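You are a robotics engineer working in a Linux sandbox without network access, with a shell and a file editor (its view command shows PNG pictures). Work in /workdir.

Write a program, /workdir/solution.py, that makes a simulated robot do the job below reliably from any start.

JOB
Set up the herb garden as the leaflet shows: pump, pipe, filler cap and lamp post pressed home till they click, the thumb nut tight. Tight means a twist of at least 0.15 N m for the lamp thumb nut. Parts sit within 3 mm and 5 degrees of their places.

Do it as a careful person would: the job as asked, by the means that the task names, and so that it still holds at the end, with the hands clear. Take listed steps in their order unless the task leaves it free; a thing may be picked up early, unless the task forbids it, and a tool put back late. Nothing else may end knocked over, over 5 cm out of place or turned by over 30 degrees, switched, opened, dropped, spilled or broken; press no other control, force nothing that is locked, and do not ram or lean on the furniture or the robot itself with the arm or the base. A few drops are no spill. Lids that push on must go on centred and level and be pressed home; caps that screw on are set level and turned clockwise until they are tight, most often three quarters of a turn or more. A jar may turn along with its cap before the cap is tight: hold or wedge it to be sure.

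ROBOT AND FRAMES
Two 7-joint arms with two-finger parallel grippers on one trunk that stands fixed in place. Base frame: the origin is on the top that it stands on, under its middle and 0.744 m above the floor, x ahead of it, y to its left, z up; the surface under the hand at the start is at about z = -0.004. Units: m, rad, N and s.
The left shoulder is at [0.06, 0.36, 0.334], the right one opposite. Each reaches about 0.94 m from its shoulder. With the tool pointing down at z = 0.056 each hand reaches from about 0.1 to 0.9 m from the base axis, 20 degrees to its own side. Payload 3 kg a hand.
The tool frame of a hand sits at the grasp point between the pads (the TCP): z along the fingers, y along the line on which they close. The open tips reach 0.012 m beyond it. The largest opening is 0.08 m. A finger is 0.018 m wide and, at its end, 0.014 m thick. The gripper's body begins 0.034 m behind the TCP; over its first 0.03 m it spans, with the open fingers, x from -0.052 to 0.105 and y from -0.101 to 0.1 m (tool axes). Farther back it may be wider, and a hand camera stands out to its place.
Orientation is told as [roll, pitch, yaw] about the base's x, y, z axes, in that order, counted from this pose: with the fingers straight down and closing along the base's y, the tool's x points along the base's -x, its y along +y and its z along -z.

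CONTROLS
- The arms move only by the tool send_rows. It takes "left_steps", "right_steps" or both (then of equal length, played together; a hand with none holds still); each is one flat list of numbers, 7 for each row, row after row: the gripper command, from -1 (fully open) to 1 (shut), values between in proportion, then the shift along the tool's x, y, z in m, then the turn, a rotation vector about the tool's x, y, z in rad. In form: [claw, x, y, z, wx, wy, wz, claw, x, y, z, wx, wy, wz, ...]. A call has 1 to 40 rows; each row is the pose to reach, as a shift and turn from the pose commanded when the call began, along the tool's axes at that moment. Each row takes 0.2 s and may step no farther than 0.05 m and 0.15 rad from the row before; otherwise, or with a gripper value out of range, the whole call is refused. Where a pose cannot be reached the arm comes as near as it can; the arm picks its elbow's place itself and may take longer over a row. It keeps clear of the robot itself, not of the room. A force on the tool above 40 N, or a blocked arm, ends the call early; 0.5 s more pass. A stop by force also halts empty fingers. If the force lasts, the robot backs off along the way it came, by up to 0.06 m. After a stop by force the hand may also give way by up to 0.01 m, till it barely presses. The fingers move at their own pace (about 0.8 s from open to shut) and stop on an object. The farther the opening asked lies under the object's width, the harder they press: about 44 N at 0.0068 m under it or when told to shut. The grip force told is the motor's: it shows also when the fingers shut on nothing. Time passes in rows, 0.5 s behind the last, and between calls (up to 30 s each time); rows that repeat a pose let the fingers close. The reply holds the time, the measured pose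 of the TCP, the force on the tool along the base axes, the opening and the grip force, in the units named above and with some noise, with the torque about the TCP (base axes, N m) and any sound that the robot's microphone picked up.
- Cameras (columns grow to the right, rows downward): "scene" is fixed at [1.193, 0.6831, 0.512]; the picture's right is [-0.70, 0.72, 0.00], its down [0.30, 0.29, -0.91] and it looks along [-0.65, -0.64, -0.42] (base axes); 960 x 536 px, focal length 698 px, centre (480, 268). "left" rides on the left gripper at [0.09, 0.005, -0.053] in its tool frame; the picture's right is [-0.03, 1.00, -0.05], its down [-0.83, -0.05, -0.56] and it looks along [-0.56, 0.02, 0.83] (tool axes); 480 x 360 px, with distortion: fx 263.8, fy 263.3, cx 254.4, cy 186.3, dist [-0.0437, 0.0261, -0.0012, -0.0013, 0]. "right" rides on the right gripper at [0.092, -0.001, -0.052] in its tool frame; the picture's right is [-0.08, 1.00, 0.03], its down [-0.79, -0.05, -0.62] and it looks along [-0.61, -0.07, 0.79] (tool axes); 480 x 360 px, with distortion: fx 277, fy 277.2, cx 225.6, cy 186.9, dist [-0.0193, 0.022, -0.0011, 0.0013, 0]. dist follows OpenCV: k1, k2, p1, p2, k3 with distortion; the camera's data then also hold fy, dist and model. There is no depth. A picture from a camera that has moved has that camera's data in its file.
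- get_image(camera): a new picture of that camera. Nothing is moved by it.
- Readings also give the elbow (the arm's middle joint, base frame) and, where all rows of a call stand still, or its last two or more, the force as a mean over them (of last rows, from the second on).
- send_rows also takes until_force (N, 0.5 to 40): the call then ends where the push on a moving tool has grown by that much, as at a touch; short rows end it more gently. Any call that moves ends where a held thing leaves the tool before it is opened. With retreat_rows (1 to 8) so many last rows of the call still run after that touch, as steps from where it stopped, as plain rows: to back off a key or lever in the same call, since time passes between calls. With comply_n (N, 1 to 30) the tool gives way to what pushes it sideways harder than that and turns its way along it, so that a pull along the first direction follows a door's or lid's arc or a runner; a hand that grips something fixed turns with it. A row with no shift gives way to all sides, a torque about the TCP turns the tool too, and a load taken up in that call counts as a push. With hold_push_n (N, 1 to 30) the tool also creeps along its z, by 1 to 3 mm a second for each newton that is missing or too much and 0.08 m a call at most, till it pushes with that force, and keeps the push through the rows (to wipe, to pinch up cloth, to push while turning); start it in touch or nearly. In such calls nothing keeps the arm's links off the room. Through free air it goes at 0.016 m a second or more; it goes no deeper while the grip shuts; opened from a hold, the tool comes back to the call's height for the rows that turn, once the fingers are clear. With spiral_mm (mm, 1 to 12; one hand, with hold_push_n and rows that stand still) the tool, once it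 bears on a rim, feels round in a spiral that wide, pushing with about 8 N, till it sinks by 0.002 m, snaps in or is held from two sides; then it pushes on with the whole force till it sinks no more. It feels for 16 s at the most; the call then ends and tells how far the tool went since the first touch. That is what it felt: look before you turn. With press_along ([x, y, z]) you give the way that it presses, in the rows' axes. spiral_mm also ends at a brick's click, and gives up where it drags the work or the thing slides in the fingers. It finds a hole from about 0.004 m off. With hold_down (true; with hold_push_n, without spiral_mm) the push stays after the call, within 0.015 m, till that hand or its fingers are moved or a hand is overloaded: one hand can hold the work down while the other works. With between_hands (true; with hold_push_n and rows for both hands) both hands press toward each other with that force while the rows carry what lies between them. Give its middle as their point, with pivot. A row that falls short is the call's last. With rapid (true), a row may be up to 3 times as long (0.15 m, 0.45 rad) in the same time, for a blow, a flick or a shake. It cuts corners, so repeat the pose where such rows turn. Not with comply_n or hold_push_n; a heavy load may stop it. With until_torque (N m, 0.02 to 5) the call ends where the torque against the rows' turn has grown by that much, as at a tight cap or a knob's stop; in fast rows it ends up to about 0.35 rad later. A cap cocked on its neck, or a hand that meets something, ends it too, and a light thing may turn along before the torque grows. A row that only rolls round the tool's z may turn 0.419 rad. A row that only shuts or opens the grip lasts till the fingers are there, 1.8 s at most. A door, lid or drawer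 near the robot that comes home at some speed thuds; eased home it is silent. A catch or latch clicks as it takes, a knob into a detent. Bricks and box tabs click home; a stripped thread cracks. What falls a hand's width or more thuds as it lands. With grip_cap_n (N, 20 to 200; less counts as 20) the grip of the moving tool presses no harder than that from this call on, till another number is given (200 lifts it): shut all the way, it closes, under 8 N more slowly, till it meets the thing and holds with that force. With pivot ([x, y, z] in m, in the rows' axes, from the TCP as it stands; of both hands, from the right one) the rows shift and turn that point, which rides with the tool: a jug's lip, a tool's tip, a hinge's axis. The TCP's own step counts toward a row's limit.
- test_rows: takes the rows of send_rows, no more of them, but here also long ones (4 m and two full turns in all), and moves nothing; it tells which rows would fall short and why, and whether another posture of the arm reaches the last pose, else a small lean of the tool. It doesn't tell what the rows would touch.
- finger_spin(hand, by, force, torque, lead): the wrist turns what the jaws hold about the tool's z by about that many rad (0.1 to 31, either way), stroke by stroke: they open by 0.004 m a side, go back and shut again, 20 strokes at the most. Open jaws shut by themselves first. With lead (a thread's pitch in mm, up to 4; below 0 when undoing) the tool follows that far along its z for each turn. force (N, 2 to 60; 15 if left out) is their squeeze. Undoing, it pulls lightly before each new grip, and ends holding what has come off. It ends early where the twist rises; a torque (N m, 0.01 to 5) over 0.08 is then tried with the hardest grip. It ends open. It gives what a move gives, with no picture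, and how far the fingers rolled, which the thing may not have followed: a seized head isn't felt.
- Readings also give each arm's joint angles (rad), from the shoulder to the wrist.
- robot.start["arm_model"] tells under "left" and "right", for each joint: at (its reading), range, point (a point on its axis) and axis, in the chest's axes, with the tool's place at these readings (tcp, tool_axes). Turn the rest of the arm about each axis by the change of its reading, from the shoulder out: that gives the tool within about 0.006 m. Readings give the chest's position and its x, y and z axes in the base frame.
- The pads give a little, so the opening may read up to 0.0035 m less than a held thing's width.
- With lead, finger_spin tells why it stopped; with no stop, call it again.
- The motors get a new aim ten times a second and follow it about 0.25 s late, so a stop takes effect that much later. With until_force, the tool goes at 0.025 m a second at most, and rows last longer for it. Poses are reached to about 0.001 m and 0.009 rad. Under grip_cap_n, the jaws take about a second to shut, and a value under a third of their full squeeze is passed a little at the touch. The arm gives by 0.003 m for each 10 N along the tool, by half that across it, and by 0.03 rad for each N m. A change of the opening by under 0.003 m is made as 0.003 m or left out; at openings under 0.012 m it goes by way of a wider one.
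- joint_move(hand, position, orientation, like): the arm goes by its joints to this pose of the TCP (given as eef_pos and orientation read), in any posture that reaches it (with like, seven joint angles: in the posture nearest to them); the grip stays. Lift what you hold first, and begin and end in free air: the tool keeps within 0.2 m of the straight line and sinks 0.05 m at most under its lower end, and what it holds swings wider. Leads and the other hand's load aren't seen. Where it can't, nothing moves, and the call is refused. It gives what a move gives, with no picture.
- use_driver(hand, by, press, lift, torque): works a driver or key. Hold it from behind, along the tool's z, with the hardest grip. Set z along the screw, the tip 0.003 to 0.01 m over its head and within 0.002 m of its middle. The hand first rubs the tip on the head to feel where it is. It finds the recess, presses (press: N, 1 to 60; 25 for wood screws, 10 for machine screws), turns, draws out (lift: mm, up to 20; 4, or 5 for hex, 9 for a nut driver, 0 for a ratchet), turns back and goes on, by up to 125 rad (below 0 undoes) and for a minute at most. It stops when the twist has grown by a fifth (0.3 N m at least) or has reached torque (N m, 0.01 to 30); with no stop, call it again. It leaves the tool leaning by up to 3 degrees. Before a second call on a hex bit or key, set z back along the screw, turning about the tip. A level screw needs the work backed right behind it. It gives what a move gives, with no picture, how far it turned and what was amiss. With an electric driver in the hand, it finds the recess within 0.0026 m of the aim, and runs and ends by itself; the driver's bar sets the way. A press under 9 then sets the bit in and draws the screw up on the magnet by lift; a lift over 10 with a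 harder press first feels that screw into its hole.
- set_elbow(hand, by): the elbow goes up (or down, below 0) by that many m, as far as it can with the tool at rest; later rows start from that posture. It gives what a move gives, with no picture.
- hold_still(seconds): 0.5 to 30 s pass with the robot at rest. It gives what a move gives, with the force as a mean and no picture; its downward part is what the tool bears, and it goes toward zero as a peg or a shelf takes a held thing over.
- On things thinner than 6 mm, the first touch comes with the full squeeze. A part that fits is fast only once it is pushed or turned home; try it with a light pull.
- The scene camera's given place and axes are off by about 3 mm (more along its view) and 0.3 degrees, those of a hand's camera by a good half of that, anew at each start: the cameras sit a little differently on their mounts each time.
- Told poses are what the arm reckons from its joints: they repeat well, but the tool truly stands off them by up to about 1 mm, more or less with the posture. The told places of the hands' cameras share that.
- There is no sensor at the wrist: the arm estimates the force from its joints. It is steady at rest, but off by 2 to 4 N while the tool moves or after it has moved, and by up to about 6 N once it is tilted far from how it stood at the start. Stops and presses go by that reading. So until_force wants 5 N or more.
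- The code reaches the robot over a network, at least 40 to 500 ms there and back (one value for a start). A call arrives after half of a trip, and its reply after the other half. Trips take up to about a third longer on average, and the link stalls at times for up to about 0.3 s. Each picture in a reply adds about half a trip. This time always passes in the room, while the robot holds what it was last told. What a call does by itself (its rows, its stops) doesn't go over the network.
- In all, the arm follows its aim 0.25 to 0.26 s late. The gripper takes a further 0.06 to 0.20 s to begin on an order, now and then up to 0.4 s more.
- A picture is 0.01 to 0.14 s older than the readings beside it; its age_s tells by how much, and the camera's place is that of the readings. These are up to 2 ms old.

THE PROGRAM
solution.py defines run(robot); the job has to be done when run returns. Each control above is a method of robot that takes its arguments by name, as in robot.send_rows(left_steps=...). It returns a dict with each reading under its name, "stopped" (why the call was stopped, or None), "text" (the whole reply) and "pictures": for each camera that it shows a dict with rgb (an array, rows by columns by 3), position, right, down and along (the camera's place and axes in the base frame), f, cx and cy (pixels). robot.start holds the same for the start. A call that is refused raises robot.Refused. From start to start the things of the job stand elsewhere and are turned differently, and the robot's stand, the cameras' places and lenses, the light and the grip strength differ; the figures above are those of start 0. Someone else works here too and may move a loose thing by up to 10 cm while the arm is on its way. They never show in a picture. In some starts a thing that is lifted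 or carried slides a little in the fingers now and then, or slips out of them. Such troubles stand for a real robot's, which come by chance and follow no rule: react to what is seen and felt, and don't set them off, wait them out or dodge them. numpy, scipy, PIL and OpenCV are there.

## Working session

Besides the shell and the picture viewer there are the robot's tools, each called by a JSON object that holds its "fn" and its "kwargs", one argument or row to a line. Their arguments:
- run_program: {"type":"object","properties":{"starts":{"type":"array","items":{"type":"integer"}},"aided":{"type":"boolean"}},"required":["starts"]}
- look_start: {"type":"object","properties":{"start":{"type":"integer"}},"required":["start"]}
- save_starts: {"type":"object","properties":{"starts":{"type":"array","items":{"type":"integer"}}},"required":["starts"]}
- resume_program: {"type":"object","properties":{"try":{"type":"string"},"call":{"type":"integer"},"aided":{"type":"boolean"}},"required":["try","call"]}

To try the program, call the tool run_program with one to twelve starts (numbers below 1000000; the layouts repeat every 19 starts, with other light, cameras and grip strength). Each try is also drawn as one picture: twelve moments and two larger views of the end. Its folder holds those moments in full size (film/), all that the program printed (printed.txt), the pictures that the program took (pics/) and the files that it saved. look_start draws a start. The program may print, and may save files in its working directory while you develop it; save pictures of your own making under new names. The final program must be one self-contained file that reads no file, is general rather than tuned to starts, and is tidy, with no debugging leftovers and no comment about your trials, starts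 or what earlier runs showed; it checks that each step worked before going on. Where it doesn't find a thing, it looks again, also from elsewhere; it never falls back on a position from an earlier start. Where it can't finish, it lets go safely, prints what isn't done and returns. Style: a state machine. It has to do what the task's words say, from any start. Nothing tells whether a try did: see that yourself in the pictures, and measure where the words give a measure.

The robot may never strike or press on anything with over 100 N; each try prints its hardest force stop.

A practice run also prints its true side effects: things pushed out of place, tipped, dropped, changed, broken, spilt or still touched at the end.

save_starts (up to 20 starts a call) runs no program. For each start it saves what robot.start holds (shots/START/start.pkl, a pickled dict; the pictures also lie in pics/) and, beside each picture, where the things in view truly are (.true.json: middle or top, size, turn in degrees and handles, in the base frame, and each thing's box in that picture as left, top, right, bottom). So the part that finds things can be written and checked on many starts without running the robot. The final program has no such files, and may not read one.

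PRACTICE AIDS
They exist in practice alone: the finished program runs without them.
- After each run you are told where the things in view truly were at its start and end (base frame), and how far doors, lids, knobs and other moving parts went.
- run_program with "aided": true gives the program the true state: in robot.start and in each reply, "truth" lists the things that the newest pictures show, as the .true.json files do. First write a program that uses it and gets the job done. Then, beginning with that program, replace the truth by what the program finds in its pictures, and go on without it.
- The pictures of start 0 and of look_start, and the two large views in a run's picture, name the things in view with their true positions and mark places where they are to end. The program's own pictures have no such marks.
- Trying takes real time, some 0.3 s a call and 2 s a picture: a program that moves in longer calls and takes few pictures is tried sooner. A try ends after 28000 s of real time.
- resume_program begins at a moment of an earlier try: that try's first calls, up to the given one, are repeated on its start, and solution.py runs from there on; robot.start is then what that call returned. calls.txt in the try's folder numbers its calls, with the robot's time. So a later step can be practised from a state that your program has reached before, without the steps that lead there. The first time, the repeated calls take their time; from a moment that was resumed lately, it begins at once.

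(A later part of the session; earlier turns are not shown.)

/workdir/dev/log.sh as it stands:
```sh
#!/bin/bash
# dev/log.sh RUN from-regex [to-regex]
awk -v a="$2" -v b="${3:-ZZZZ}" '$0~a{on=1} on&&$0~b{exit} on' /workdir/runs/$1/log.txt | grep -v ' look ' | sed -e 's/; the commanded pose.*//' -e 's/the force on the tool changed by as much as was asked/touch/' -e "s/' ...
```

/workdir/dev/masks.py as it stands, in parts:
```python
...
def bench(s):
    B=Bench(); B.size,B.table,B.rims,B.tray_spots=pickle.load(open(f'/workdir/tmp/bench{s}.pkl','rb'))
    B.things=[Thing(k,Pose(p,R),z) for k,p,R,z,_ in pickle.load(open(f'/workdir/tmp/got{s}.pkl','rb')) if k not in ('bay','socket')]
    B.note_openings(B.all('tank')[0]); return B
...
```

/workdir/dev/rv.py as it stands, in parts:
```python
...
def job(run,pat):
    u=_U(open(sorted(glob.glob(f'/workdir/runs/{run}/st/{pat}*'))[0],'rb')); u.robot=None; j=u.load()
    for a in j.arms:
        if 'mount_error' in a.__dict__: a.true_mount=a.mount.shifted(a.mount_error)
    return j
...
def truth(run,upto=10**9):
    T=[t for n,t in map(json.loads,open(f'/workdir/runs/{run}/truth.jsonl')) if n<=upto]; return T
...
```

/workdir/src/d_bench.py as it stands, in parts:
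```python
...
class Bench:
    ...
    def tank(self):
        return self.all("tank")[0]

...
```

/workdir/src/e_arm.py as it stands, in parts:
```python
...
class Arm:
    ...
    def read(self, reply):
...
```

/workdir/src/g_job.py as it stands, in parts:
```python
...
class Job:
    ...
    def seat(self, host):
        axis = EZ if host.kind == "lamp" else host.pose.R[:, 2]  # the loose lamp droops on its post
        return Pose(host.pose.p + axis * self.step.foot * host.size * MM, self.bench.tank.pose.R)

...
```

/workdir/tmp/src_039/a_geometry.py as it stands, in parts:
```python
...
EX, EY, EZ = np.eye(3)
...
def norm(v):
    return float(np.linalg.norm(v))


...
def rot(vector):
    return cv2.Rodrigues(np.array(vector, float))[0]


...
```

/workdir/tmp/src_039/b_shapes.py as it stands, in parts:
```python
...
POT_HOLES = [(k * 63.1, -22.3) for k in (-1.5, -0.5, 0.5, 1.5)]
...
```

```bash
cd /workdir && for r in 032_start75 031_start61; do dev/log.sh $r 'INSERT nut' | grep -v joint_move | cut -c1-190; done; cat > tmp/t.py <<'E'
exec(open('/workdir/dev/rv.py').read())
import re
rows=[]
for f in sorted(glob.glob('/workdir/runs/039_*/truth.jsonl')):
    r=f.split('/')[3]; A=[json.loads(l) for l in open(f)]
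    for st in sorted(glob.glob(f'/workdir/runs/{r}/st/*check_pot*')):
        n=int(os.path.basename(st)[:4]); j=job(r,os.path.basename(st)); R=j.arm.pose.R; seat=j.seat(j.host).p
        def near(T,name,p): return min((np.array(t['centre']) for t in T if name in t['name']),key=lambda c:norm((c-p)[:2]))
        def hole(T):
            d=[t for t in T if 'deck' in t['name']][0]; s=max(d['size'][:2])/.2672
            return min((np.array(d['centre'])+rot(EZ*j.bench.tank.pose.yaw)@(x,y,0)*s*1e-3 for x,y in POT_HOLES),key=lambda c:norm((c-seat)[:2]))
        Tb=[t for k,t in A if k<=n][-1]; Ta=[t for k,t in A if k>n][0]; Te=A[-1][1]
        nd=int(os.path.basename(sorted(glob.glob(f'/workdir/runs/{r}/st/*choose_dome*'))[0])[:4]); Tp=[t for k,t in A if k<=nd][-1]
        e=[((near(T,'pot',seat)-hole(T))@R)[:2]*1e3 for T in (Tb,Ta,Tp,Te)]
        rows.append(np.r_[((seat-hole(Ta))@R)[:2]*1e3,((j.arm.pose.p-j.seated.p)@R)[:2]*1e3,np.ravel(e)]); print(r[9:],j.arm.side[0],rows[-1].round(1))
rows=np.array(rows); print('seat-hole, drift, hover, placed, plugged, end'); print(rows.mean(0),rows.std(0),sep='\n')
E
dev/py tmp/t.py
```

```text
INSERT nut call 500 t828 wall1647
    seated(615.1,-16.0,244.4) polar(-0.60,0.67,0.24,0.00,0.00,-0.13) seat(615.2,-15.9,230.8)
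  501 t830 L n3  p(614.8,-16.0,261.5) F(0,0,-0) w27.8 g30
  502 t832 L n8 {uf: 6} p(615.1,-16.7,254.5) F(-1,0,1) w27.8 g30 >> stopped in row 8: touch
  503 t834 L n3 {uf: 8} p(615.0,-16.3,254.6) F(-1,0,2) w27.8 g31 >> stopped in row 3: touch
  504 t835 L n3 {uf: 11} p(615.1,-16.3,254.4) F(-4,-1,8) w27.8 g30
  505 t836 L n2 {uf: 11} p(615.0,-16.6,254.1) F(-4,-0,12) w27.8 g30
  506 t837 L n9 {uf: 11} p(614.6,-16.7,250.3) F(-4,-1,-0) w27.4 g30 >> stopped in row 3: touch
TIGHTEN nut call 506 t837 wall1693
  507 t901 Lfinger_spin n0 {by: 25, torque: 0.25, lead: 1.25} p(614.1,-17.0,246.8) F(0,0,-1) w43.7 g0.2 >> fingers rolled: 18.5 strokes: 7
  509 t963 Lfinger_spin n0 {by: np.float64(16.240382643317858), torque: 0.25, lead: 1.25} p(613.9,-16.7,244.4) F(1,-0,-1) w42.5 g0 >> fingers rolled: 15.708 strokes: 6
  511 t991 Lfinger_spin n0 {by: np.float64(4.176666853533128), torque: 0.25, lead: 1.25} p(613.7,-17.5,243.3) F(1,1,-1) w43.3 g0.1 >> fingers rolled: 4.171 strokes: 3
  513 t1019 Lfinger_spin n0 {by: 4.0, torque: 0.25, lead: 1.25} p(614.0,-16.8,243.2) F(0,-1,-0) w42.2 g0.2 >> fingers rolled: 3.526 strokes: 4 stopped: the twist at the wrist rose to the tor
CHECK nut call 514 t1020 wall2339
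  515 t1022 L n2  p(614.0,-16.8,243.1) F(0,-1,-0) w48.1 g0
  516 t1023 L n4  p(613.9,-16.7,293.7) F(0,0,-1) w48.1 g0.1
    fit check nut s0.63 d(0.6,0.6,0) a(0,0,0) -> p(614.6,-16.2,230.8)
CHOOSE - call 517 t1023 wall2342
FINISH - call 517 t1023 wall2342
  518 t1028 L n15  p(440.7,579.1,309.5) F(1,0,-1) w48.1 g0
INSERT nut call 532 t990 wall1527
    seated(334.7,-0.4,225.2) polar(-0.92,0.45,0.23,-0.00,-0.00,-0.15) seat(334.9,0,211.6)
  533 t992 L n3  p(334.5,-0.3,241.3) F(-0,1,0) w25.5 g30
  534 t995 L n8 {uf: 6} p(334.8,-1.3,231.3) F(0,-2,0) w25.5 g30
  535 t996 L n7 {uf: 6} p(334.6,-1.3,229.5) F(0,-1,-0) w25.5 g30 >> stopped in row 3: touch
TIGHTEN nut call 535 t996 wall1546
  536 t1060 Lfinger_spin n0 {by: 25, torque: 0.25, lead: 1.25} p(334.5,-1.3,226.2) F(-0,0,-1) w39.8 g0.1 >> fingers rolled: 17.977 strokes: 7
  538 t1100 Lfinger_spin n0 {by: np.float64(9.076484214953986), torque: 0.25, lead: 1.25} p(334.7,-1.4,224.7) F(0,0,-1) w40.9 g0 >> fingers rolled: 9.076 strokes: 4
  540 t1129 Lfinger_spin n0 {by: 4.0, torque: 0.25, lead: 1.25} p(334.4,-0.7,223.8) F(-0,0,-2) w40.6 g0 >> fingers rolled: 3.997 strokes: 3
  542 t1145 Lfinger_spin n0 {by: 4.0, torque: 0.25, lead: 1.25} p(334.6,-0.9,223.8) F(-0,-1,-1) w39.8 g0 >> fingers rolled: 0.681 strokes: 2 stopped: the twist at the wrist rose to the torqu
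CHECK nut call 543 t1146 wall1968
  544 t1148 L n2  p(334.1,-0.1,223.8) F(-0,0,-1) w46.8 g0.1
  545 t1149 L n4  p(334.9,-0.5,274.4) F(-0,1,-1) w46.8 g0
    fit check nut s0.67 d(0.2,-0.2,0) a(0,0,0) -> p(335.0,-0.6,211.7)
CHOOSE - call 546 t1149 wall1972
FINISH - call 546 t1149 wall1972
  547 t1154 L n14  p(440.5,579.0,310.5) F(-0,0,-0) w46.8 g0.1
76 r [-0.1 -0.1 -0.  -0.3 -0.   0.2 -0.9 -0.6 -0.9 -0.6 -0.9 -0.6]
76 r [-0.4 -0.6 -0.1 -0.5 -2.2 -0.  -1.8 -1.4 -1.8 -1.4 -1.8 -1.4]
76 r [-0.1 -0.   0.6 -0.5 -1.9  0.5 -1.8  0.5 -1.8  0.5 -1.8  0.5]
76 l [-0.1 -0.6 -0.   0.4 -1.  -0.9 -0.4 -0.  -0.4 -0.  -1.  -0.8]
77 r [ 0.5 -0.1 -0.  -0.5 -1.1 -0.9 -0.4 -1.4 -0.4 -1.4 -0.4 -1.4]
77 r [ 0.7 -0.7 -0.5 -0.4 -1.1 -0.6 -0.9 -0.5 -0.9 -0.5 -0.9 -0.5]
77 r [ 0.5 -1.1 -0.4  0.1 -1.3 -2.  -1.  -0.5 -1.  -0.5 -1.9 -0.9]
77 l [ 0.8  0.7 -0.2 -0.1  0.8  1.3 -0.   0.8 -0.   0.8 -0.   0.8]
78 r [ 0.6 -0.9 -0.5 -0.1 -0.4 -1.3 -0.4 -1.3 -1.5 -0.5 -1.3 -1.5]
78 r [ 0.4 -0.9 -0.2 -0.  -0.1 -0.8 -0.1 -0.8 -1.  -1.2 -1.  -1.2]
78 r [ 0.2 -1.  -0.3 -0.9 -0.8 -1.8 -0.8 -1.7 -0.8 -1.7 -0.1 -1. ]
78 r [-0.4  0.   0.4 -1.  -1.9  0.3 -1.2 -0.4 -1.2 -0.4 -0.5 -1.2]
79 r [ 0.6  1.  -0.8  0.3 -2.9  0.5 -1.7  1.  -1.3  0.1 -1.3  0.1]
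79 r [-0.7  0.5 -1.   0.6 -1.3  0.2 -0.4  0.7 -0.4  0.7 -1.8  0.8]
79 r [-0.3 -0.2 -0.6 -0.7 -2.5  0.7 -0.1 -1.1 -0.1 -1.1 -0.9 -0.5]
79 l [-0.9 -0.3 -0.2 -0.2 -1.3  0.7 -1.6 -0.3 -1.6 -0.3 -0.9  1.6]
80 r [ 0.3 -0.8  1.1 -0.4 -0.5 -0.7  0.3 -1.3  0.3 -1.3  0.8 -0.4]
80 r [ 0.3 -0.5 -0.  -0.1 -1.  -0.3 -0.9 -0.2 -0.9 -0.2  0.5 -0.2]
80 r [-10.9  -0.5   0.1  -0.    7.3  -1.3  -5.9  -0.3  -5.9  -0.3  -5.    0.2]
80 l [11.1  0.6 -0.9  0.3 -8.1  1.3  3.7  0.7  3.7  0.7  4.5  1.2]
81 r [ 0.4  0.1 -0.4  0.5 -1.3 -0.3 -0.6  0.5 -0.6  0.5 -0.5 -0.9]
81 l [ 0.4 -0.8  0.2 -0.1 -0.5 -0.8 -0.6 -0.9 -0.6 -0.9 -0.6 -0.9]
81 r [ 0.1  0.1  0.2  0.2 -0.4  0.2 -1.4  0.4 -1.4  0.4 -0.4  0.2]
81 l [ 0.5 -0.8 -0.1  0.4 -0.5 -0.9 -0.5 -1.  -0.5 -1.   0.8 -0.5]
83 r [ 1.1 -0.3 -0.7 -0.1 -0.8 -0.2 -0.7 -0.3 -0.7 -0.3 -1.6 -0.4]
83 r [ 0.1  0.6  0.3 -0.4 -0.9 -0.1 -0.9 -0.1 -0.9 -0.1 -0.1 -0.7]
83 r [10.5  0.9  0.4 -0.2 -6.9  0.6  5.5  0.6  5.5  0.6  6.2 -0.2]
83 r [-0.1  1.4  0.3 -0.4 -1.5  1.1 -1.3  1.3 -0.5  1.9 -0.5  1.9]
88 r [-0.5 -1.3 -0.4 -0.8 -1.5  0.4 -2.1 -1.8 -2.1 -1.8 -0.9 -2.6]
88 r [-0.3 -1.1 -0.3 -0.  -1.1 -1.  -1.1 -0.8 -1.1 -0.8 -0.6 -1.7]
88 r [-0.  -1.3  0.2 -0.5 -1.5 -1.1 -1.3 -1.1 -1.3 -1.1  0.9 -1. ]
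88 r [ 1.4 -0.1  0.9 -0.2  0.6 -0.1  1.4 -0.5  1.4 -0.5  2.3 -1. ]
89 l [-0.2 -1.  -0.3 -0.   0.2 -0.8 -0.6 -0.5 -0.6 -0.5 -0.6 -0.5]
89 r [-1.2  0.2  0.3  0.2 -1.1 -0.5 -0.4  0.2 -0.4  0.2 -1.1 -0.5]
89 l [-1.4 -0.8  0.2  0.1 -1.3 -1.  -0.4 -0.4 -1.   0.4 -1.   0.4]
89 r [-1.6  0.3 -0.1  0.1 -2.2 -0.7 -1.9  0.2 -1.9  0.2 -1.9  0.2]
90 r [-0.2  0.3  0.2 -0.  -0.5 -0.1 -0.7  0.  -1.6 -1.1 -1.7 -0.1]
90 r [ 0.1  0.4 -0.4  0.4 -0.9  1.  -1.6  0.3 -1.6  0.3 -1.6  0.3]
90 r [ 0.1 -0.4 -0.2 -0.1  0.1 -1.1 -0.7 -0.4 -0.7 -0.4 -0.7 -0.4]
90 l [ 0.5 -0.3 -0.1  0.2 -0.5 -0.6 -0.3  0.7 -0.3  0.7 -0.3  0.7]
92 r [ 1.1 -0.1  0.5 -0.2 -0.8 -0.6 -0.   0.1 -0.   0.1  0.7  0.8]
92 r [-0.5 -0.5 -0.6 -0.1 -1.9 -0.7 -2.1 -0.6 -2.1 -0.6 -2.1 -0.6]
92 r [ 1.  -0.2 -0.1 -0.6  0.5 -0.7 -0.6 -1.2 -0.6 -1.2  0.2 -0.7]
92 l [ 0.1  0.7 -0.1 -0.3 -0.3  0.1 -0.6  1.  -0.6  1.  -0.2  0.1]
seat-hole, drift, hover, placed, plugged, end
[ 0.31 -0.22 -0.09 -0.13 -1.06 -0.29 -0.68 -0.28 -0.73 -0.29 -0.48 -0.34]
[2.88 0.64 0.44 0.37 2.03 0.78 1.54 0.77 1.54 0.79 1.69 0.88]
```

```bash
cd /workdir && ls && wc -l src/* && cat dev/build.sh
```

```text
dev
pics
runs
shots
solution.py
src
start0
tmp
  279 src/a_geometry.py
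  248 src/b_shapes.py
  288 src/c_vision.py
  216 src/d_bench.py
  308 src/e_arm.py
  127 src/f_grips.py
  604 src/g_job.py
 2070 total
#!/bin/bash
# usage: dev/build.sh '{"stop":"pot","halt":1,"resume":"..."}'  |  dev/build.sh final
cd /workdir
if [ "$1" = final ]; then cat src/*.py > solution.py; else echo "${1:-{\}}" > dev/cfg.json; cat src/*.py dev/hooks.py > solution.py; fi
python3 -c "import solution" && wc -l solution.py; rm -rf __pycache__
```

```bash
cd /workdir && cat src/a_geometry.py src/b_shapes.py
```

```text
"""Sets up the herb garden with two arms, in the order of its leaflet.

The parts are found by fitting 3-D edge models to the pictures of the hand
cameras. A state machine then takes each part through: find, pick, stand it
upright (by passing it to the other hand), fit, check.
"""
import collections
import enum
import functools
import itertools
import math

import cv2
import numpy as np
from scipy import fft
from scipy.spatial import cKDTree
from scipy.spatial.transform import Rotation

MM = 0.001
EX, EY, EZ = np.eye(3)
FINGERS_DOWN = np.diag([-1.0, 1.0, -1.0])
SIDES = ("left", "right")


class Trouble(Exception):
    """A step did not go as meant."""


# --------------------------------------------------------------------------
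# Geometry
# --------------------------------------------------------------------------

def norm(v):
    return float(np.linalg.norm(v))


def unit(v):
    return v / np.maximum(np.linalg.norm(v, axis=-1, keepdims=True), 1e-12)


def wrap(angle, period=2 * math.pi):
    return (angle + period / 2) % period - period / 2


def rot(vector):
    return cv2.Rodrigues(np.array(vector, float))[0]


def rotvec(matrix):
    return Rotation.from_matrix(matrix).as_rotvec()


def between(a, b):
    """The shortest rotation that takes direction a to direction b."""
    axis = np.cross(a, b)
    return rot(unit(axis) * math.atan2(norm(axis), np.dot(a, b)))


def downward(yaw, pitch=0.0):
    """Tool axes with the fingers down; pitch swings the camera toward the vertical."""
    return rot(EZ * yaw) @ rot(EY * pitch) @ FINGERS_DOWN


def ramp(x, zero, one):
    return np.clip((x - zero) / (one - zero), 0.0, 1.0)


class Pose:
    """A rigid placement: position p and axes R."""

    def __init__(self, p=(0, 0, 0), R=np.eye(3)):
        self.p, self.R = np.array(p, float), np.array(R, float)

    def __matmul__(self, other):
        R = self.R @ other.R
        return Pose(self.R @ other.p + self.p, 1.5 * R - 0.5 * R @ R.T @ R)  # keeps the axes square

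    def inv(self):
        return Pose(-self.R.T @ self.p, self.R.T)

    def out(self, points):
        return np.asarray(points) @ self.R.T + self.p

    def into(self, points):
        return (np.asarray(points) - self.p) @ self.R

    def shifted(self, by):
        return Pose(self.p + by, self.R)

    def back(self, distance):
        """Drawn back along its own z axis."""
        return self.shifted(-distance * self.R[:, 2])

    def turned(self, R, about):
        return Pose(R @ (self.p - about) + about, R @ self.R)

    def towards(self, other, share):
        return Pose(self.p + share * (other.p - self.p),
                    self.R @ rot(share * rotvec(self.R.T @ other.R)))

    def angle_to(self, other):
        return math.acos(np.clip((np.trace(self.R.T @ other.R) - 1) / 2, -1, 1))

    @property
    def yaw(self):
        return math.atan2(-self.R[0, 1], self.R[1, 1])

    @property
    def tilt(self):
        return math.acos(np.clip(self.R[2, 2], -1, 1))


class Shape:
    """The model of a part, in mm at nominal size: edges, convex solids and colour spots."""

    def __init__(self):
        self.points = np.zeros((0, 3))
        self.tangents = np.zeros((0, 3))
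        self.skin = np.zeros((0, 3))
        self.cones, self.blocks, self.solids, self.spots = [], [], [], []
        self.telling = None  # the corners of a box round the edges that tell which way it lies
        self.underside = None  # the edges from this one on show only from below
        self.hollow = False  # it hides nothing from below

    def _edge(self, points, tangents):
        self.points = np.vstack([self.points, points])
        self.tangents = np.vstack([self.tangents, tangents])

    def line(self, a, b):
        a, b = np.array(a, float), np.array(b, float)
        n = int(np.clip(norm(b - a) / 2.0, 2, 40))
        share = (np.arange(n) + 1.0) / (n + 1)
        self._edge(a + share[:, None] * (b - a), np.tile(unit(b - a), (n, 1)))

    def rect(self, x, y, hx, hy, z):
        corners = [(x + i * hx, y + j * hy, z) for i, j in ((-1, -1), (1, -1), (1, 1), (-1, 1))]
        for a, b in zip(corners, corners[1:] + corners[:1]):
            self.line(a, b)

    def ring(self, r, z, x=0.0, y=0.0):
        spokes = circle(int(np.clip(3 * r, 14, 44)))
        self._edge(r * spokes + (x, y, z), np.cross(EZ, spokes))

    def box(self, x, y, hx, hy, z0, z1, edges="top foot sides", rounding=0.0):
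        inset = 0.3 * rounding
        ex, ey = hx - inset, hy - inset
        if "top" in edges:
            self.rect(x, y, ex, ey, z1 - inset)
        if "foot" in edges:
            self.rect(x, y, ex, ey, z0 + inset)
        if "sides" in edges:
            for i, j in itertools.product((-1, 1), repeat=2):
                self.line((x + i * ex, y + j * ey, z0), (x + i * ex, y + j * ey, z1))
        low, high = np.array([x - hx, y - hy, z0]), np.array([x + hx, y + hy, z1])
        if "outline" in edges:
            self.blocks.append(((low + high) / 2, (high - low) / 2 - rounding, rounding))
        self.solids.append((np.vstack([np.eye(3), -np.eye(3)]), np.r_[high, -low] - inset))
        spacing = max(3.5, norm(high - low) / 60)
        axes = [np.linspace(a, b, int((b - a) / spacing) + 2) for a, b in zip(low, high)]
        grid = np.stack(np.meshgrid(*axes), -1).reshape(-1, 3)
        self.skin = np.vstack([self.skin, grid[((grid == low) | (grid == high)).any(1)]])

    def cone(self, r0, z0, r1, z1, edges="top foot sides"):
        if "top" in edges:
            self.ring(r1, z1)
        if "foot" in edges:
            self.ring(r0, z0)
        if "sides" in edges:
            self.cones.append((r0, z0, r1, z1))
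        slope = (r1 - r0) / (z1 - z0)
        normals = circle(16) / math.cos(math.pi / 16) - slope * EZ
        self.solids.append((np.vstack([normals, EZ, -EZ]),
                            np.r_[np.full(16, r0 - slope * z0), z1, -z0]))
        rings = [(r0 + slope * (z - z0), z) for z in np.linspace(z0, z1, int((z1 - z0) / 4) + 2)]
        rings.append((r1 / 2, z1))
        self.skin = np.vstack([self.skin] + [r * circle(int(2 * r) + 4) + z * EZ for r, z in rings])

    def paint(self, colour, points):
        self.spots.append((colour, np.array(points, float)))

    def bounds(self):
        return np.array([self.skin.min(0), self.skin.max(0)])

    def middle(self):
        return self.bounds.mean(0)

    def outline(self, eye):
        """Edge points and their tangents, with the round sides as seen from the eye."""
        last = self.underside if eye[2] > 0 else None
        points, tangents = [self.points[:last]], [self.tangents[:last]]
        reach, bearing = math.hypot(eye[0], eye[1]), math.atan2(eye[1], eye[0])
        for r0, z0, r1, z1 in self.cones:
            at_eye = r0 + (r1 - r0) * (eye[2] - z0) / (z1 - z0)
            if abs(at_eye) >= reach:
                continue
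            n = int(np.clip((z1 - z0) / 2.0, 2, 16))
            share = (np.arange(n)[:, None] + 0.5) / n
            for sign in (-1, 1):
                angle = bearing + sign * math.acos(at_eye / reach)
                spoke = np.array([math.cos(angle), math.sin(angle), 0.0])
                a, b = r0 * spoke + z0 * EZ, r1 * spoke + z1 * EZ
                points.append(a + share * (b - a))
                tangents.append(np.tile(unit(b - a), (n, 1)))
        for (centre, half, rounding), axis in itertools.product(self.blocks, range(3)):
            along = np.eye(3)[axis]
            for signs in itertools.product((-1, 1), repeat=2):
                corner = np.insert(signs, axis, 0)
                outward = unit(np.cross(along, centre + corner * half - eye))
                outward *= np.sign(outward @ corner)
                if (outward * corner).min() >= 0:
                    run = np.linspace(-1, 1, 18)[:, None] * half * along
                    points.append(centre + corner * half + rounding * outward + run)
                    tangents.append(np.tile(along, (18, 1)))
        return np.vstack(points), np.vstack(tangents)

    def hides(self, eye, points, grow):
        """Which points lie behind the solids, each grown by so many mm."""
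        hidden = np.zeros(len(points), bool)
        rays = points - eye
        for normals, offsets in [] if self.hollow and eye[2] < 0 else self.solids:
            gap = offsets + grow - normals @ eye
            rate = rays @ normals.T
            rate[rate == 0] = 1e-9
            hit = gap / rate
            enter = np.where(rate < 0, hit, 0.0).max(1)
            leave = np.where(rate > 0, hit, 1.0).min(1)
            hidden |= np.maximum(enter, 0.0) < np.minimum(leave, 1.0)
        return hidden


def circle(n):
    angles = np.arange(n) * 2 * math.pi / n
    return np.c_[np.cos(angles), np.sin(angles), np.zeros(n)]


def patch(xs, ys, zs):
    return list(itertools.product(xs, ys, zs))


class Thing:
    """A shape at a pose; size is its scale against the nominal model."""

    def __init__(self, kind, pose, size, shape=None, fallen=False):
        self.kind, self.pose, self.size, self.fallen = kind, pose, size, fallen
        self.shape = shape or SHAPES[kind]
        self.score, self.fitted, self.doubted = 0.0, False, False

    def at(self, pose):
        return Thing(self.kind, pose, self.size, self.shape, self.fallen)

    def out(self, points):
        return self.pose.out(np.asarray(points, float) * (MM * self.size))

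    def into(self, points):
        return self.pose.into(points) / (MM * self.size)

    def skin(self):
        return self.out(self.shape.skin)

    @property
    def middle(self):
        return self.out(self.shape.middle)

    @property
    def foot(self):
        return self.skin()[:, 2].min()

    def hides(self, eye, points, grow):
        eye, points = self.into(eye), self.into(points)
        low, high = self.shape.bounds
        to_middle = (low + high) / 2 - eye
        passing = to_middle @ to_middle - (unit(points - eye) @ to_middle).max() ** 2
        if passing > (norm(high - low) / 2 + grow) ** 2:
            return np.zeros(len(points), bool)
        return self.shape.hides(eye, points, grow)


# --------------------------------------------------------------------------
# The kit and the hand (mm at nominal size; z is up when a part is fitted)
# --------------------------------------------------------------------------

# Hue (centre, spread) in degrees, then the ranges of saturation and value.
COLOURS = {
    "green": ((118, 42), (0.20, 1), (0.15, 9)),
    "blue": ((212, 28), (0.30, 1), (0.25, 9)),
    "yellow": ((56, 14), (0.16, 1), (0.75, 9)),
    "red": ((357, 16), (0.30, 1), (0.48, 9)),
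    "brown": ((18, 30), (0.20, 1), (0.08, 0.70)),
    "wood": ((30, 16), (0.30, 1), (0.55, 9)),
    "black": ((0, 180), (0, 1), (0, 0.36)),
    "dark": ((0, 180), (0, 0.35), (0, 0.52)),
    "white": ((0, 180), (0, 0.20), (0.62, 9)),
}

POT_HOLES = [(k * 63.1, -22.3) for k in (-1.5, -0.5, 0.5, 1.5)]
GAUGE_HOLE, PIPE_HOLE, CAP_HOLE = (-106.9, 32.6), (-56.0, 31.6), (96.7, 31.5)
SOCKET = (0.0, 79.4)
RIM, LEDGE, FLOOR, DECK_THICK = 80.2, 70.6, 7.6, 5.3
PUMP_TOP, SHOULDER, TENON_TOP, STUD_TOP, COLLAR = 40.6, 166.5, 186.6, 199.0, 21.4
THREAD_PITCH = 1.25

# Palm, camera and wrist in the tool frame, by their low and high corners.
HAND_BOXES = [((-33, -104, -300), (33, 104, -34)), ((-56, -30, -300), (128, 30, -30)),
              ((-70, -70, -300), (70, 70, -110))]


def tank_shape():
    s = Shape()
    s.rect(0, 0, 140.4, 64.2, RIM)
    s.box(0, 0, 140.4, 64.2, 0, FLOOR, "")
    s.line((-18.4, 94.6, RIM), (18.4, 94.6, RIM))
    for sign in (-1, 1):
        s.box(sign * 137.4, 0, 3, 64.2, 0, RIM, "")
        s.box(0, sign * 61.2, 140.4, 3, 0, RIM, "")
        s.box(sign * 16, SOCKET[1], 2.4, 15.2, 12, RIM, "")
        s.line((sign * 18.4, 64.2, RIM), (sign * 18.4, 94.6, RIM))
        s.paint("white", patch((-120, -60, 0, 60, 120), [sign * 62], [RIM]))
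    s.box(0, 92.2, 18.4, 2.4, 12, RIM, "")
    s.rect(*SOCKET, 11.5, 8.5, RIM - 2.5)
    s.paint("white", patch((-16, 16), (72, 82, 92), [RIM]))
    return s


def bay_shape():
    s = Shape()
    s.box(0, 0, 26, 22.7, 1.5, 7.4, "outline")
    return s


def opening_shape(*outlines):
    """The mouth of a hole: each outline is a radius or two half sides."""
    s = Shape()
    for outline in outlines:
        if np.isscalar(outline):
            s.ring(outline, 0)
        else:
            s.rect(0, 0, *outline)
    s.skin = np.array([-10 * EZ])
    return s


def deck_shape():
    s = Shape()
    s.box(0, 0, 133.4, 57.0, 0, DECK_THICK, "top")
    s.box(0, 17.3, 18.3, 4.1, DECK_THICK, 28.5, "", 2)
    holes = [(19.7, hole) for hole in POT_HOLES] + [(9.2, GAUGE_HOLE), (8.4, PIPE_HOLE), (13.3, CAP_HOLE)]
    for face in (DECK_THICK, 0):
        s.underside = len(s.points)
        for radius, hole in holes:
            s.ring(radius, face, *hole)
    s.rect(0, 0, 133.4, 57.0, 0)
    s.paint("green", patch((-126, -80, -30, 30, 65, 126), (-50, 5, 50), (0, DECK_THICK)))
    return s


def lamp_shape():
    s = Shape()
    s.box(0, 0, 17.3, 16.3, 0, COLLAR)
    s.rect(0, 0, 7.4, 6.4, COLLAR)
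    s.box(0, -47, 12.2, 31, 0, 17.3, "")
    for x in (-12.1, 12.1):
        s.line((x, -18, 17.3), (x, -77, 17.3))
    s.box(0, -101.4, 106.9, 23.6, 0, 17.2, "top", 3)
    s.ring(5.8, 17.2, 0, -101.9)
    s.underside = len(s.points)
    s.rect(0, -101.4, 106, 22.7, 0.9)
    s.rect(0, -47, 12.2, 31, 0)
    for x, y in itertools.product(88.1 - 13.93 * np.arange(14), (-110.5, -96)):
        s.rect(x, y, 2.6, 3.4, 0)
    s.telling = (-98, -120, -1), (98, -83, 18)
    s.paint("white", patch((-95, -60, -25, 25, 60, 95), (-115, -88), [17.2]))
    s.paint("white", patch((-95, -60, -25, 25, 60, 95), (-103, -86), [0]))
    s.paint("white", patch((-6, 6), (-25, -45, -65), (0, 17.3)))
    return s


def post_shape():
    s = Shape()
    s.box(0, 0, 11.2, 8.15, 0, SHOULDER)
    s.box(0, 0, 7.15, 6.1, SHOULDER, TENON_TOP - 0.5, "top sides")
    s.cone(2.5, TENON_TOP, 2.5, STUD_TOP, "sides")
    heights = (6, 40, 80, 120, 160)
    s.paint("white", patch((-4, 4), (-8.15, 8.15), heights) + patch((-11.2, 11.2), [0], heights)
            + patch([0], (-6.1, 6.1), (172, 180)))
    s.telling = (-12, -12, SHOULDER - 1), (12, 12, STUD_TOP)
    return s


def pump_shape():
    s = Shape()
    s.box(0, 0, 22.1, 18.1, 0.8, PUMP_TOP - 0.8, "outline", 2.6)
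    s.cone(4.3, PUMP_TOP, 4.3, 50.0, "top sides")
    s.paint("dark", patch((-15, 15), (-11, 11), (0, PUMP_TOP))
            + patch((-15, 15), (-18.4, 18.4), (8, 32)) + patch((-22.4, 22.4), (-11, 11), (8, 32)))
    s.telling = (-6, -6, PUMP_TOP), (6, 6, 51)
    s.middle = EZ * PUMP_TOP / 2
    return s


def leaflet_shape():
    """The leaflet leans back toward +y from its lower edge, over a foot plate."""
    s = Shape()
    half, depth, height, foot = 210.0, 152.0, 265.0, 195.0
    corners = [(-half, 0, 1), (half, 0, 1), (half, depth, height), (-half, depth, height)]
    for a, b in zip(corners, corners[1:] + corners[:1]):
        s.line(a, b)
    across, shares = np.linspace(-half, half, 43), np.linspace(0, 1, 32)
    s.skin = np.array([(x, depth * k, height * k) for x in across for k in shares]
                      + patch((-half, half), foot * shares, [5.0]))
    s.solids.append((np.array([EX, -EX, EY, -EZ, unit(np.array([0, -height, depth]))]),
                     np.array([half, half, depth, 0, 0])))
    s.paint("white", [(x, depth * 0.03, height * 0.03) for x in across[1:-1:2]])
    return s


def round_shape(cones, paints, rings=(), below=()):
    """A turned part, with rings and colour spots by radius and height.

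    Of the rings that show only from below, the first tells that the part is upside down.
    """
    s = Shape()
    for cone in cones:
        s.cone(*cone)
    for ring in rings:
        s.ring(*ring)
    s.underside = len(s.points)
    for r, z in below:
        s.ring(r, z)
        s.telling = s.telling or ((-r - 1, -r - 1, z - 0.5), (r + 1, r + 1, z + 0.5))
    for colour, places in paints:
        s.paint(colour, np.vstack([r * circle(8) + z * EZ for r, z in places]))
    return s


def fingers_shape(opening):
    """Both fingers in the tool frame, with the edges that the hand's camera sees."""
    s = Shape()
    half = opening / MM / 2
    lines = [((8.75, 9.05, 9.85), (8.75, 9.3, -5.15)), ((8.75, 8.7, -5.3), (-8.75, 8.25, -5.25)),
             ((-8.75, 8.25, -5.25), (-8.75, 0.15, -4.75)), ((8.75, 9.05, 9.85), (8.75, -1.25, 9.55)),
             ((8.75, 14.3, 9.1), (8.75, 14.6, -5.3)), ((8.75, 15.85, -5.45), (9.5, 21.75, -15.5))]
    for sign in (-1, 1):
        for ends in lines:
            s.line(*[(x, sign * (half + y), z) for x, y, z in ends])
        s.box(0, sign * (half + 7.2), 9, 7.4, -5.5, 11, "")
        s.box(0, sign * (half + 14), 10, 6.5, -14, -5.5, "")
        s.box(0, sign * (half + 19), 10.5, 7.5, -36, -14, "")
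        s.box(0, sign * (half + 8), 10.5, 8, -36, -27, "")
        s.paint("white", patch([8.75], [sign * (half + 11.8)], (-2, 0, 2, 4, 6)))
    return s


def hand_shape():
    s = Shape()
    for (x0, y0, z0), (x1, y1, z1) in HAND_BOXES:
        s.box((x0 + x1) / 2, (y0 + y1) / 2, (x1 - x0) / 2, (y1 - y0) / 2, z0, z1, "")
    return s


SHAPES = {
    "tank": tank_shape(),
    "hand": hand_shape(),
    "leaflet": leaflet_shape(),
    "deck": deck_shape(),
    "bay": bay_shape(),
    "socket": opening_shape((18.4, 15.2, 0), (11.5, 8.5, -2.5)),
    "pot hole": opening_shape(19.7),
    "cap hole": opening_shape(13.3),
    "gauge hole": opening_shape(9.2),
    "lamp": lamp_shape(),
    "post": post_shape(),
    "pump": pump_shape(),
    "pipe": round_shape(
        [(9.6, 0, 9.6, 14.2), (9.6, 14.2, 5.8, 18, ""), (5.8, 18, 5.8, 44.6, "sides"),
         (5.8, 44.6, 4.2, 46.8, "top")],
        [("blue", [(9.6, 7), (5.8, 26), (5.8, 38), (2, 46.8)])]),
    "pot": round_shape(
        [(14.9, 0, 17.9, 39.4, "foot sides"), (24.3, 39.4, 24.3, 41.6, "top foot"),
         (18.65, 41.6, 18.65, 49.8, "top")],
        [("black", [(16.5, 20), (22, 41.6), (12, 49.8), (12, 0)])], [(16.1, 49.8)]),
    "plug": round_shape(
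        [(11.5, 0, 13.0, 59.6)], [("brown", [(11.9, 15), (12.7, 45), (8.5, 59.6), (7, 0)])], [(3.6, 59.6)]),
    "dome": round_shape(
        [(23.6, 0, 23.6, 32, "top sides"), (23.6, 32, 19, 36.8, "")],
        [("white", [(8, 36.8), (16, 36.8), (16, 33)])], below=[(13.6, 33), (23.6, 0), (21.2, 0)]),
    "cap": round_shape(
        [(11.5, 0, 13, 3, "foot"), (13, 3, 13, 9, "sides"), (17.1, 9, 17.1, 20.4)],
        [("yellow", [(5, 20.4), (12, 20.4), (8, 0)])], below=[(11.5, 0)]),
    "gauge": round_shape(
        [(8.6, 0, 8.6, 56, "foot sides"), (12.2, 56, 12.2, 72), (12.2, 72, 10.2, 74.3, "")],
        [("red", [(6, 74.3), (12.2, 65)])]),
    "nut": round_shape(
        [(10, 0, 10, 2.7, ""), (13.8, 2.7, 13.8, 15.4)], [("green", [(4, 15.4), (10, 15.4), (7, 0)])],
        below=[(3.6, 0), (11, 0)]),
    "stand": round_shape([(17.3, 0, 17.3, 30.4)], [("wood", [(13.3, 30.4)])], [(9.3, 30.4)]),
}
SHAPES["dome"].hollow = True

# The places in the tank and the deck that take other parts.
OPENINGS = {
    "tank": [("bay", (*PIPE_HOLE, FLOOR)), ("socket", (*SOCKET, RIM))],
    "deck": [("cap hole", (*CAP_HOLE, DECK_THICK)), ("gauge hole", (*GAUGE_HOLE, DECK_THICK))]
    + [("pot hole", (*hole, DECK_THICK)) for hole in POT_HOLES],
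}

# How far a part can turn about its z before it looks the same (0: it is round).
SYMMETRY = {"tank": 2 * math.pi, "deck": 2 * math.pi, "lamp": 2 * math.pi, "leaflet": 2 * math.pi,
            "post": math.pi, "pump": math.pi}

UPRIGHT = np.eye(3)
ON_BACK = rot(EX * math.pi / 2)
ON_EDGE = ON_BACK @ rot(EZ * math.pi / 2)
OVERTURNED = rot(EY * math.pi)
RESTS = {"post": [ON_BACK, ON_EDGE], "pump": [UPRIGHT, ON_BACK, ON_EDGE],
         "pipe": [UPRIGHT, rot(EX * 1.69)]}
FALLS = {"pot": [rot(EX * 1.34), OVERTURNED], "plug": [rot(EX * 1.55), OVERTURNED], "gauge": [rot(EX * 1.51)],
         "deck": [rot(EX * 0.3) @ OVERTURNED], "lamp": [OVERTURNED],
         **dict.fromkeys(("dome", "cap", "nut"), [ON_BACK, OVERTURNED])}


def rests(kind, fallen):
    """The ways in which a part may lie."""
    return RESTS.get(kind, [UPRIGHT]) + FALLS.get(kind, []) * fallen
```

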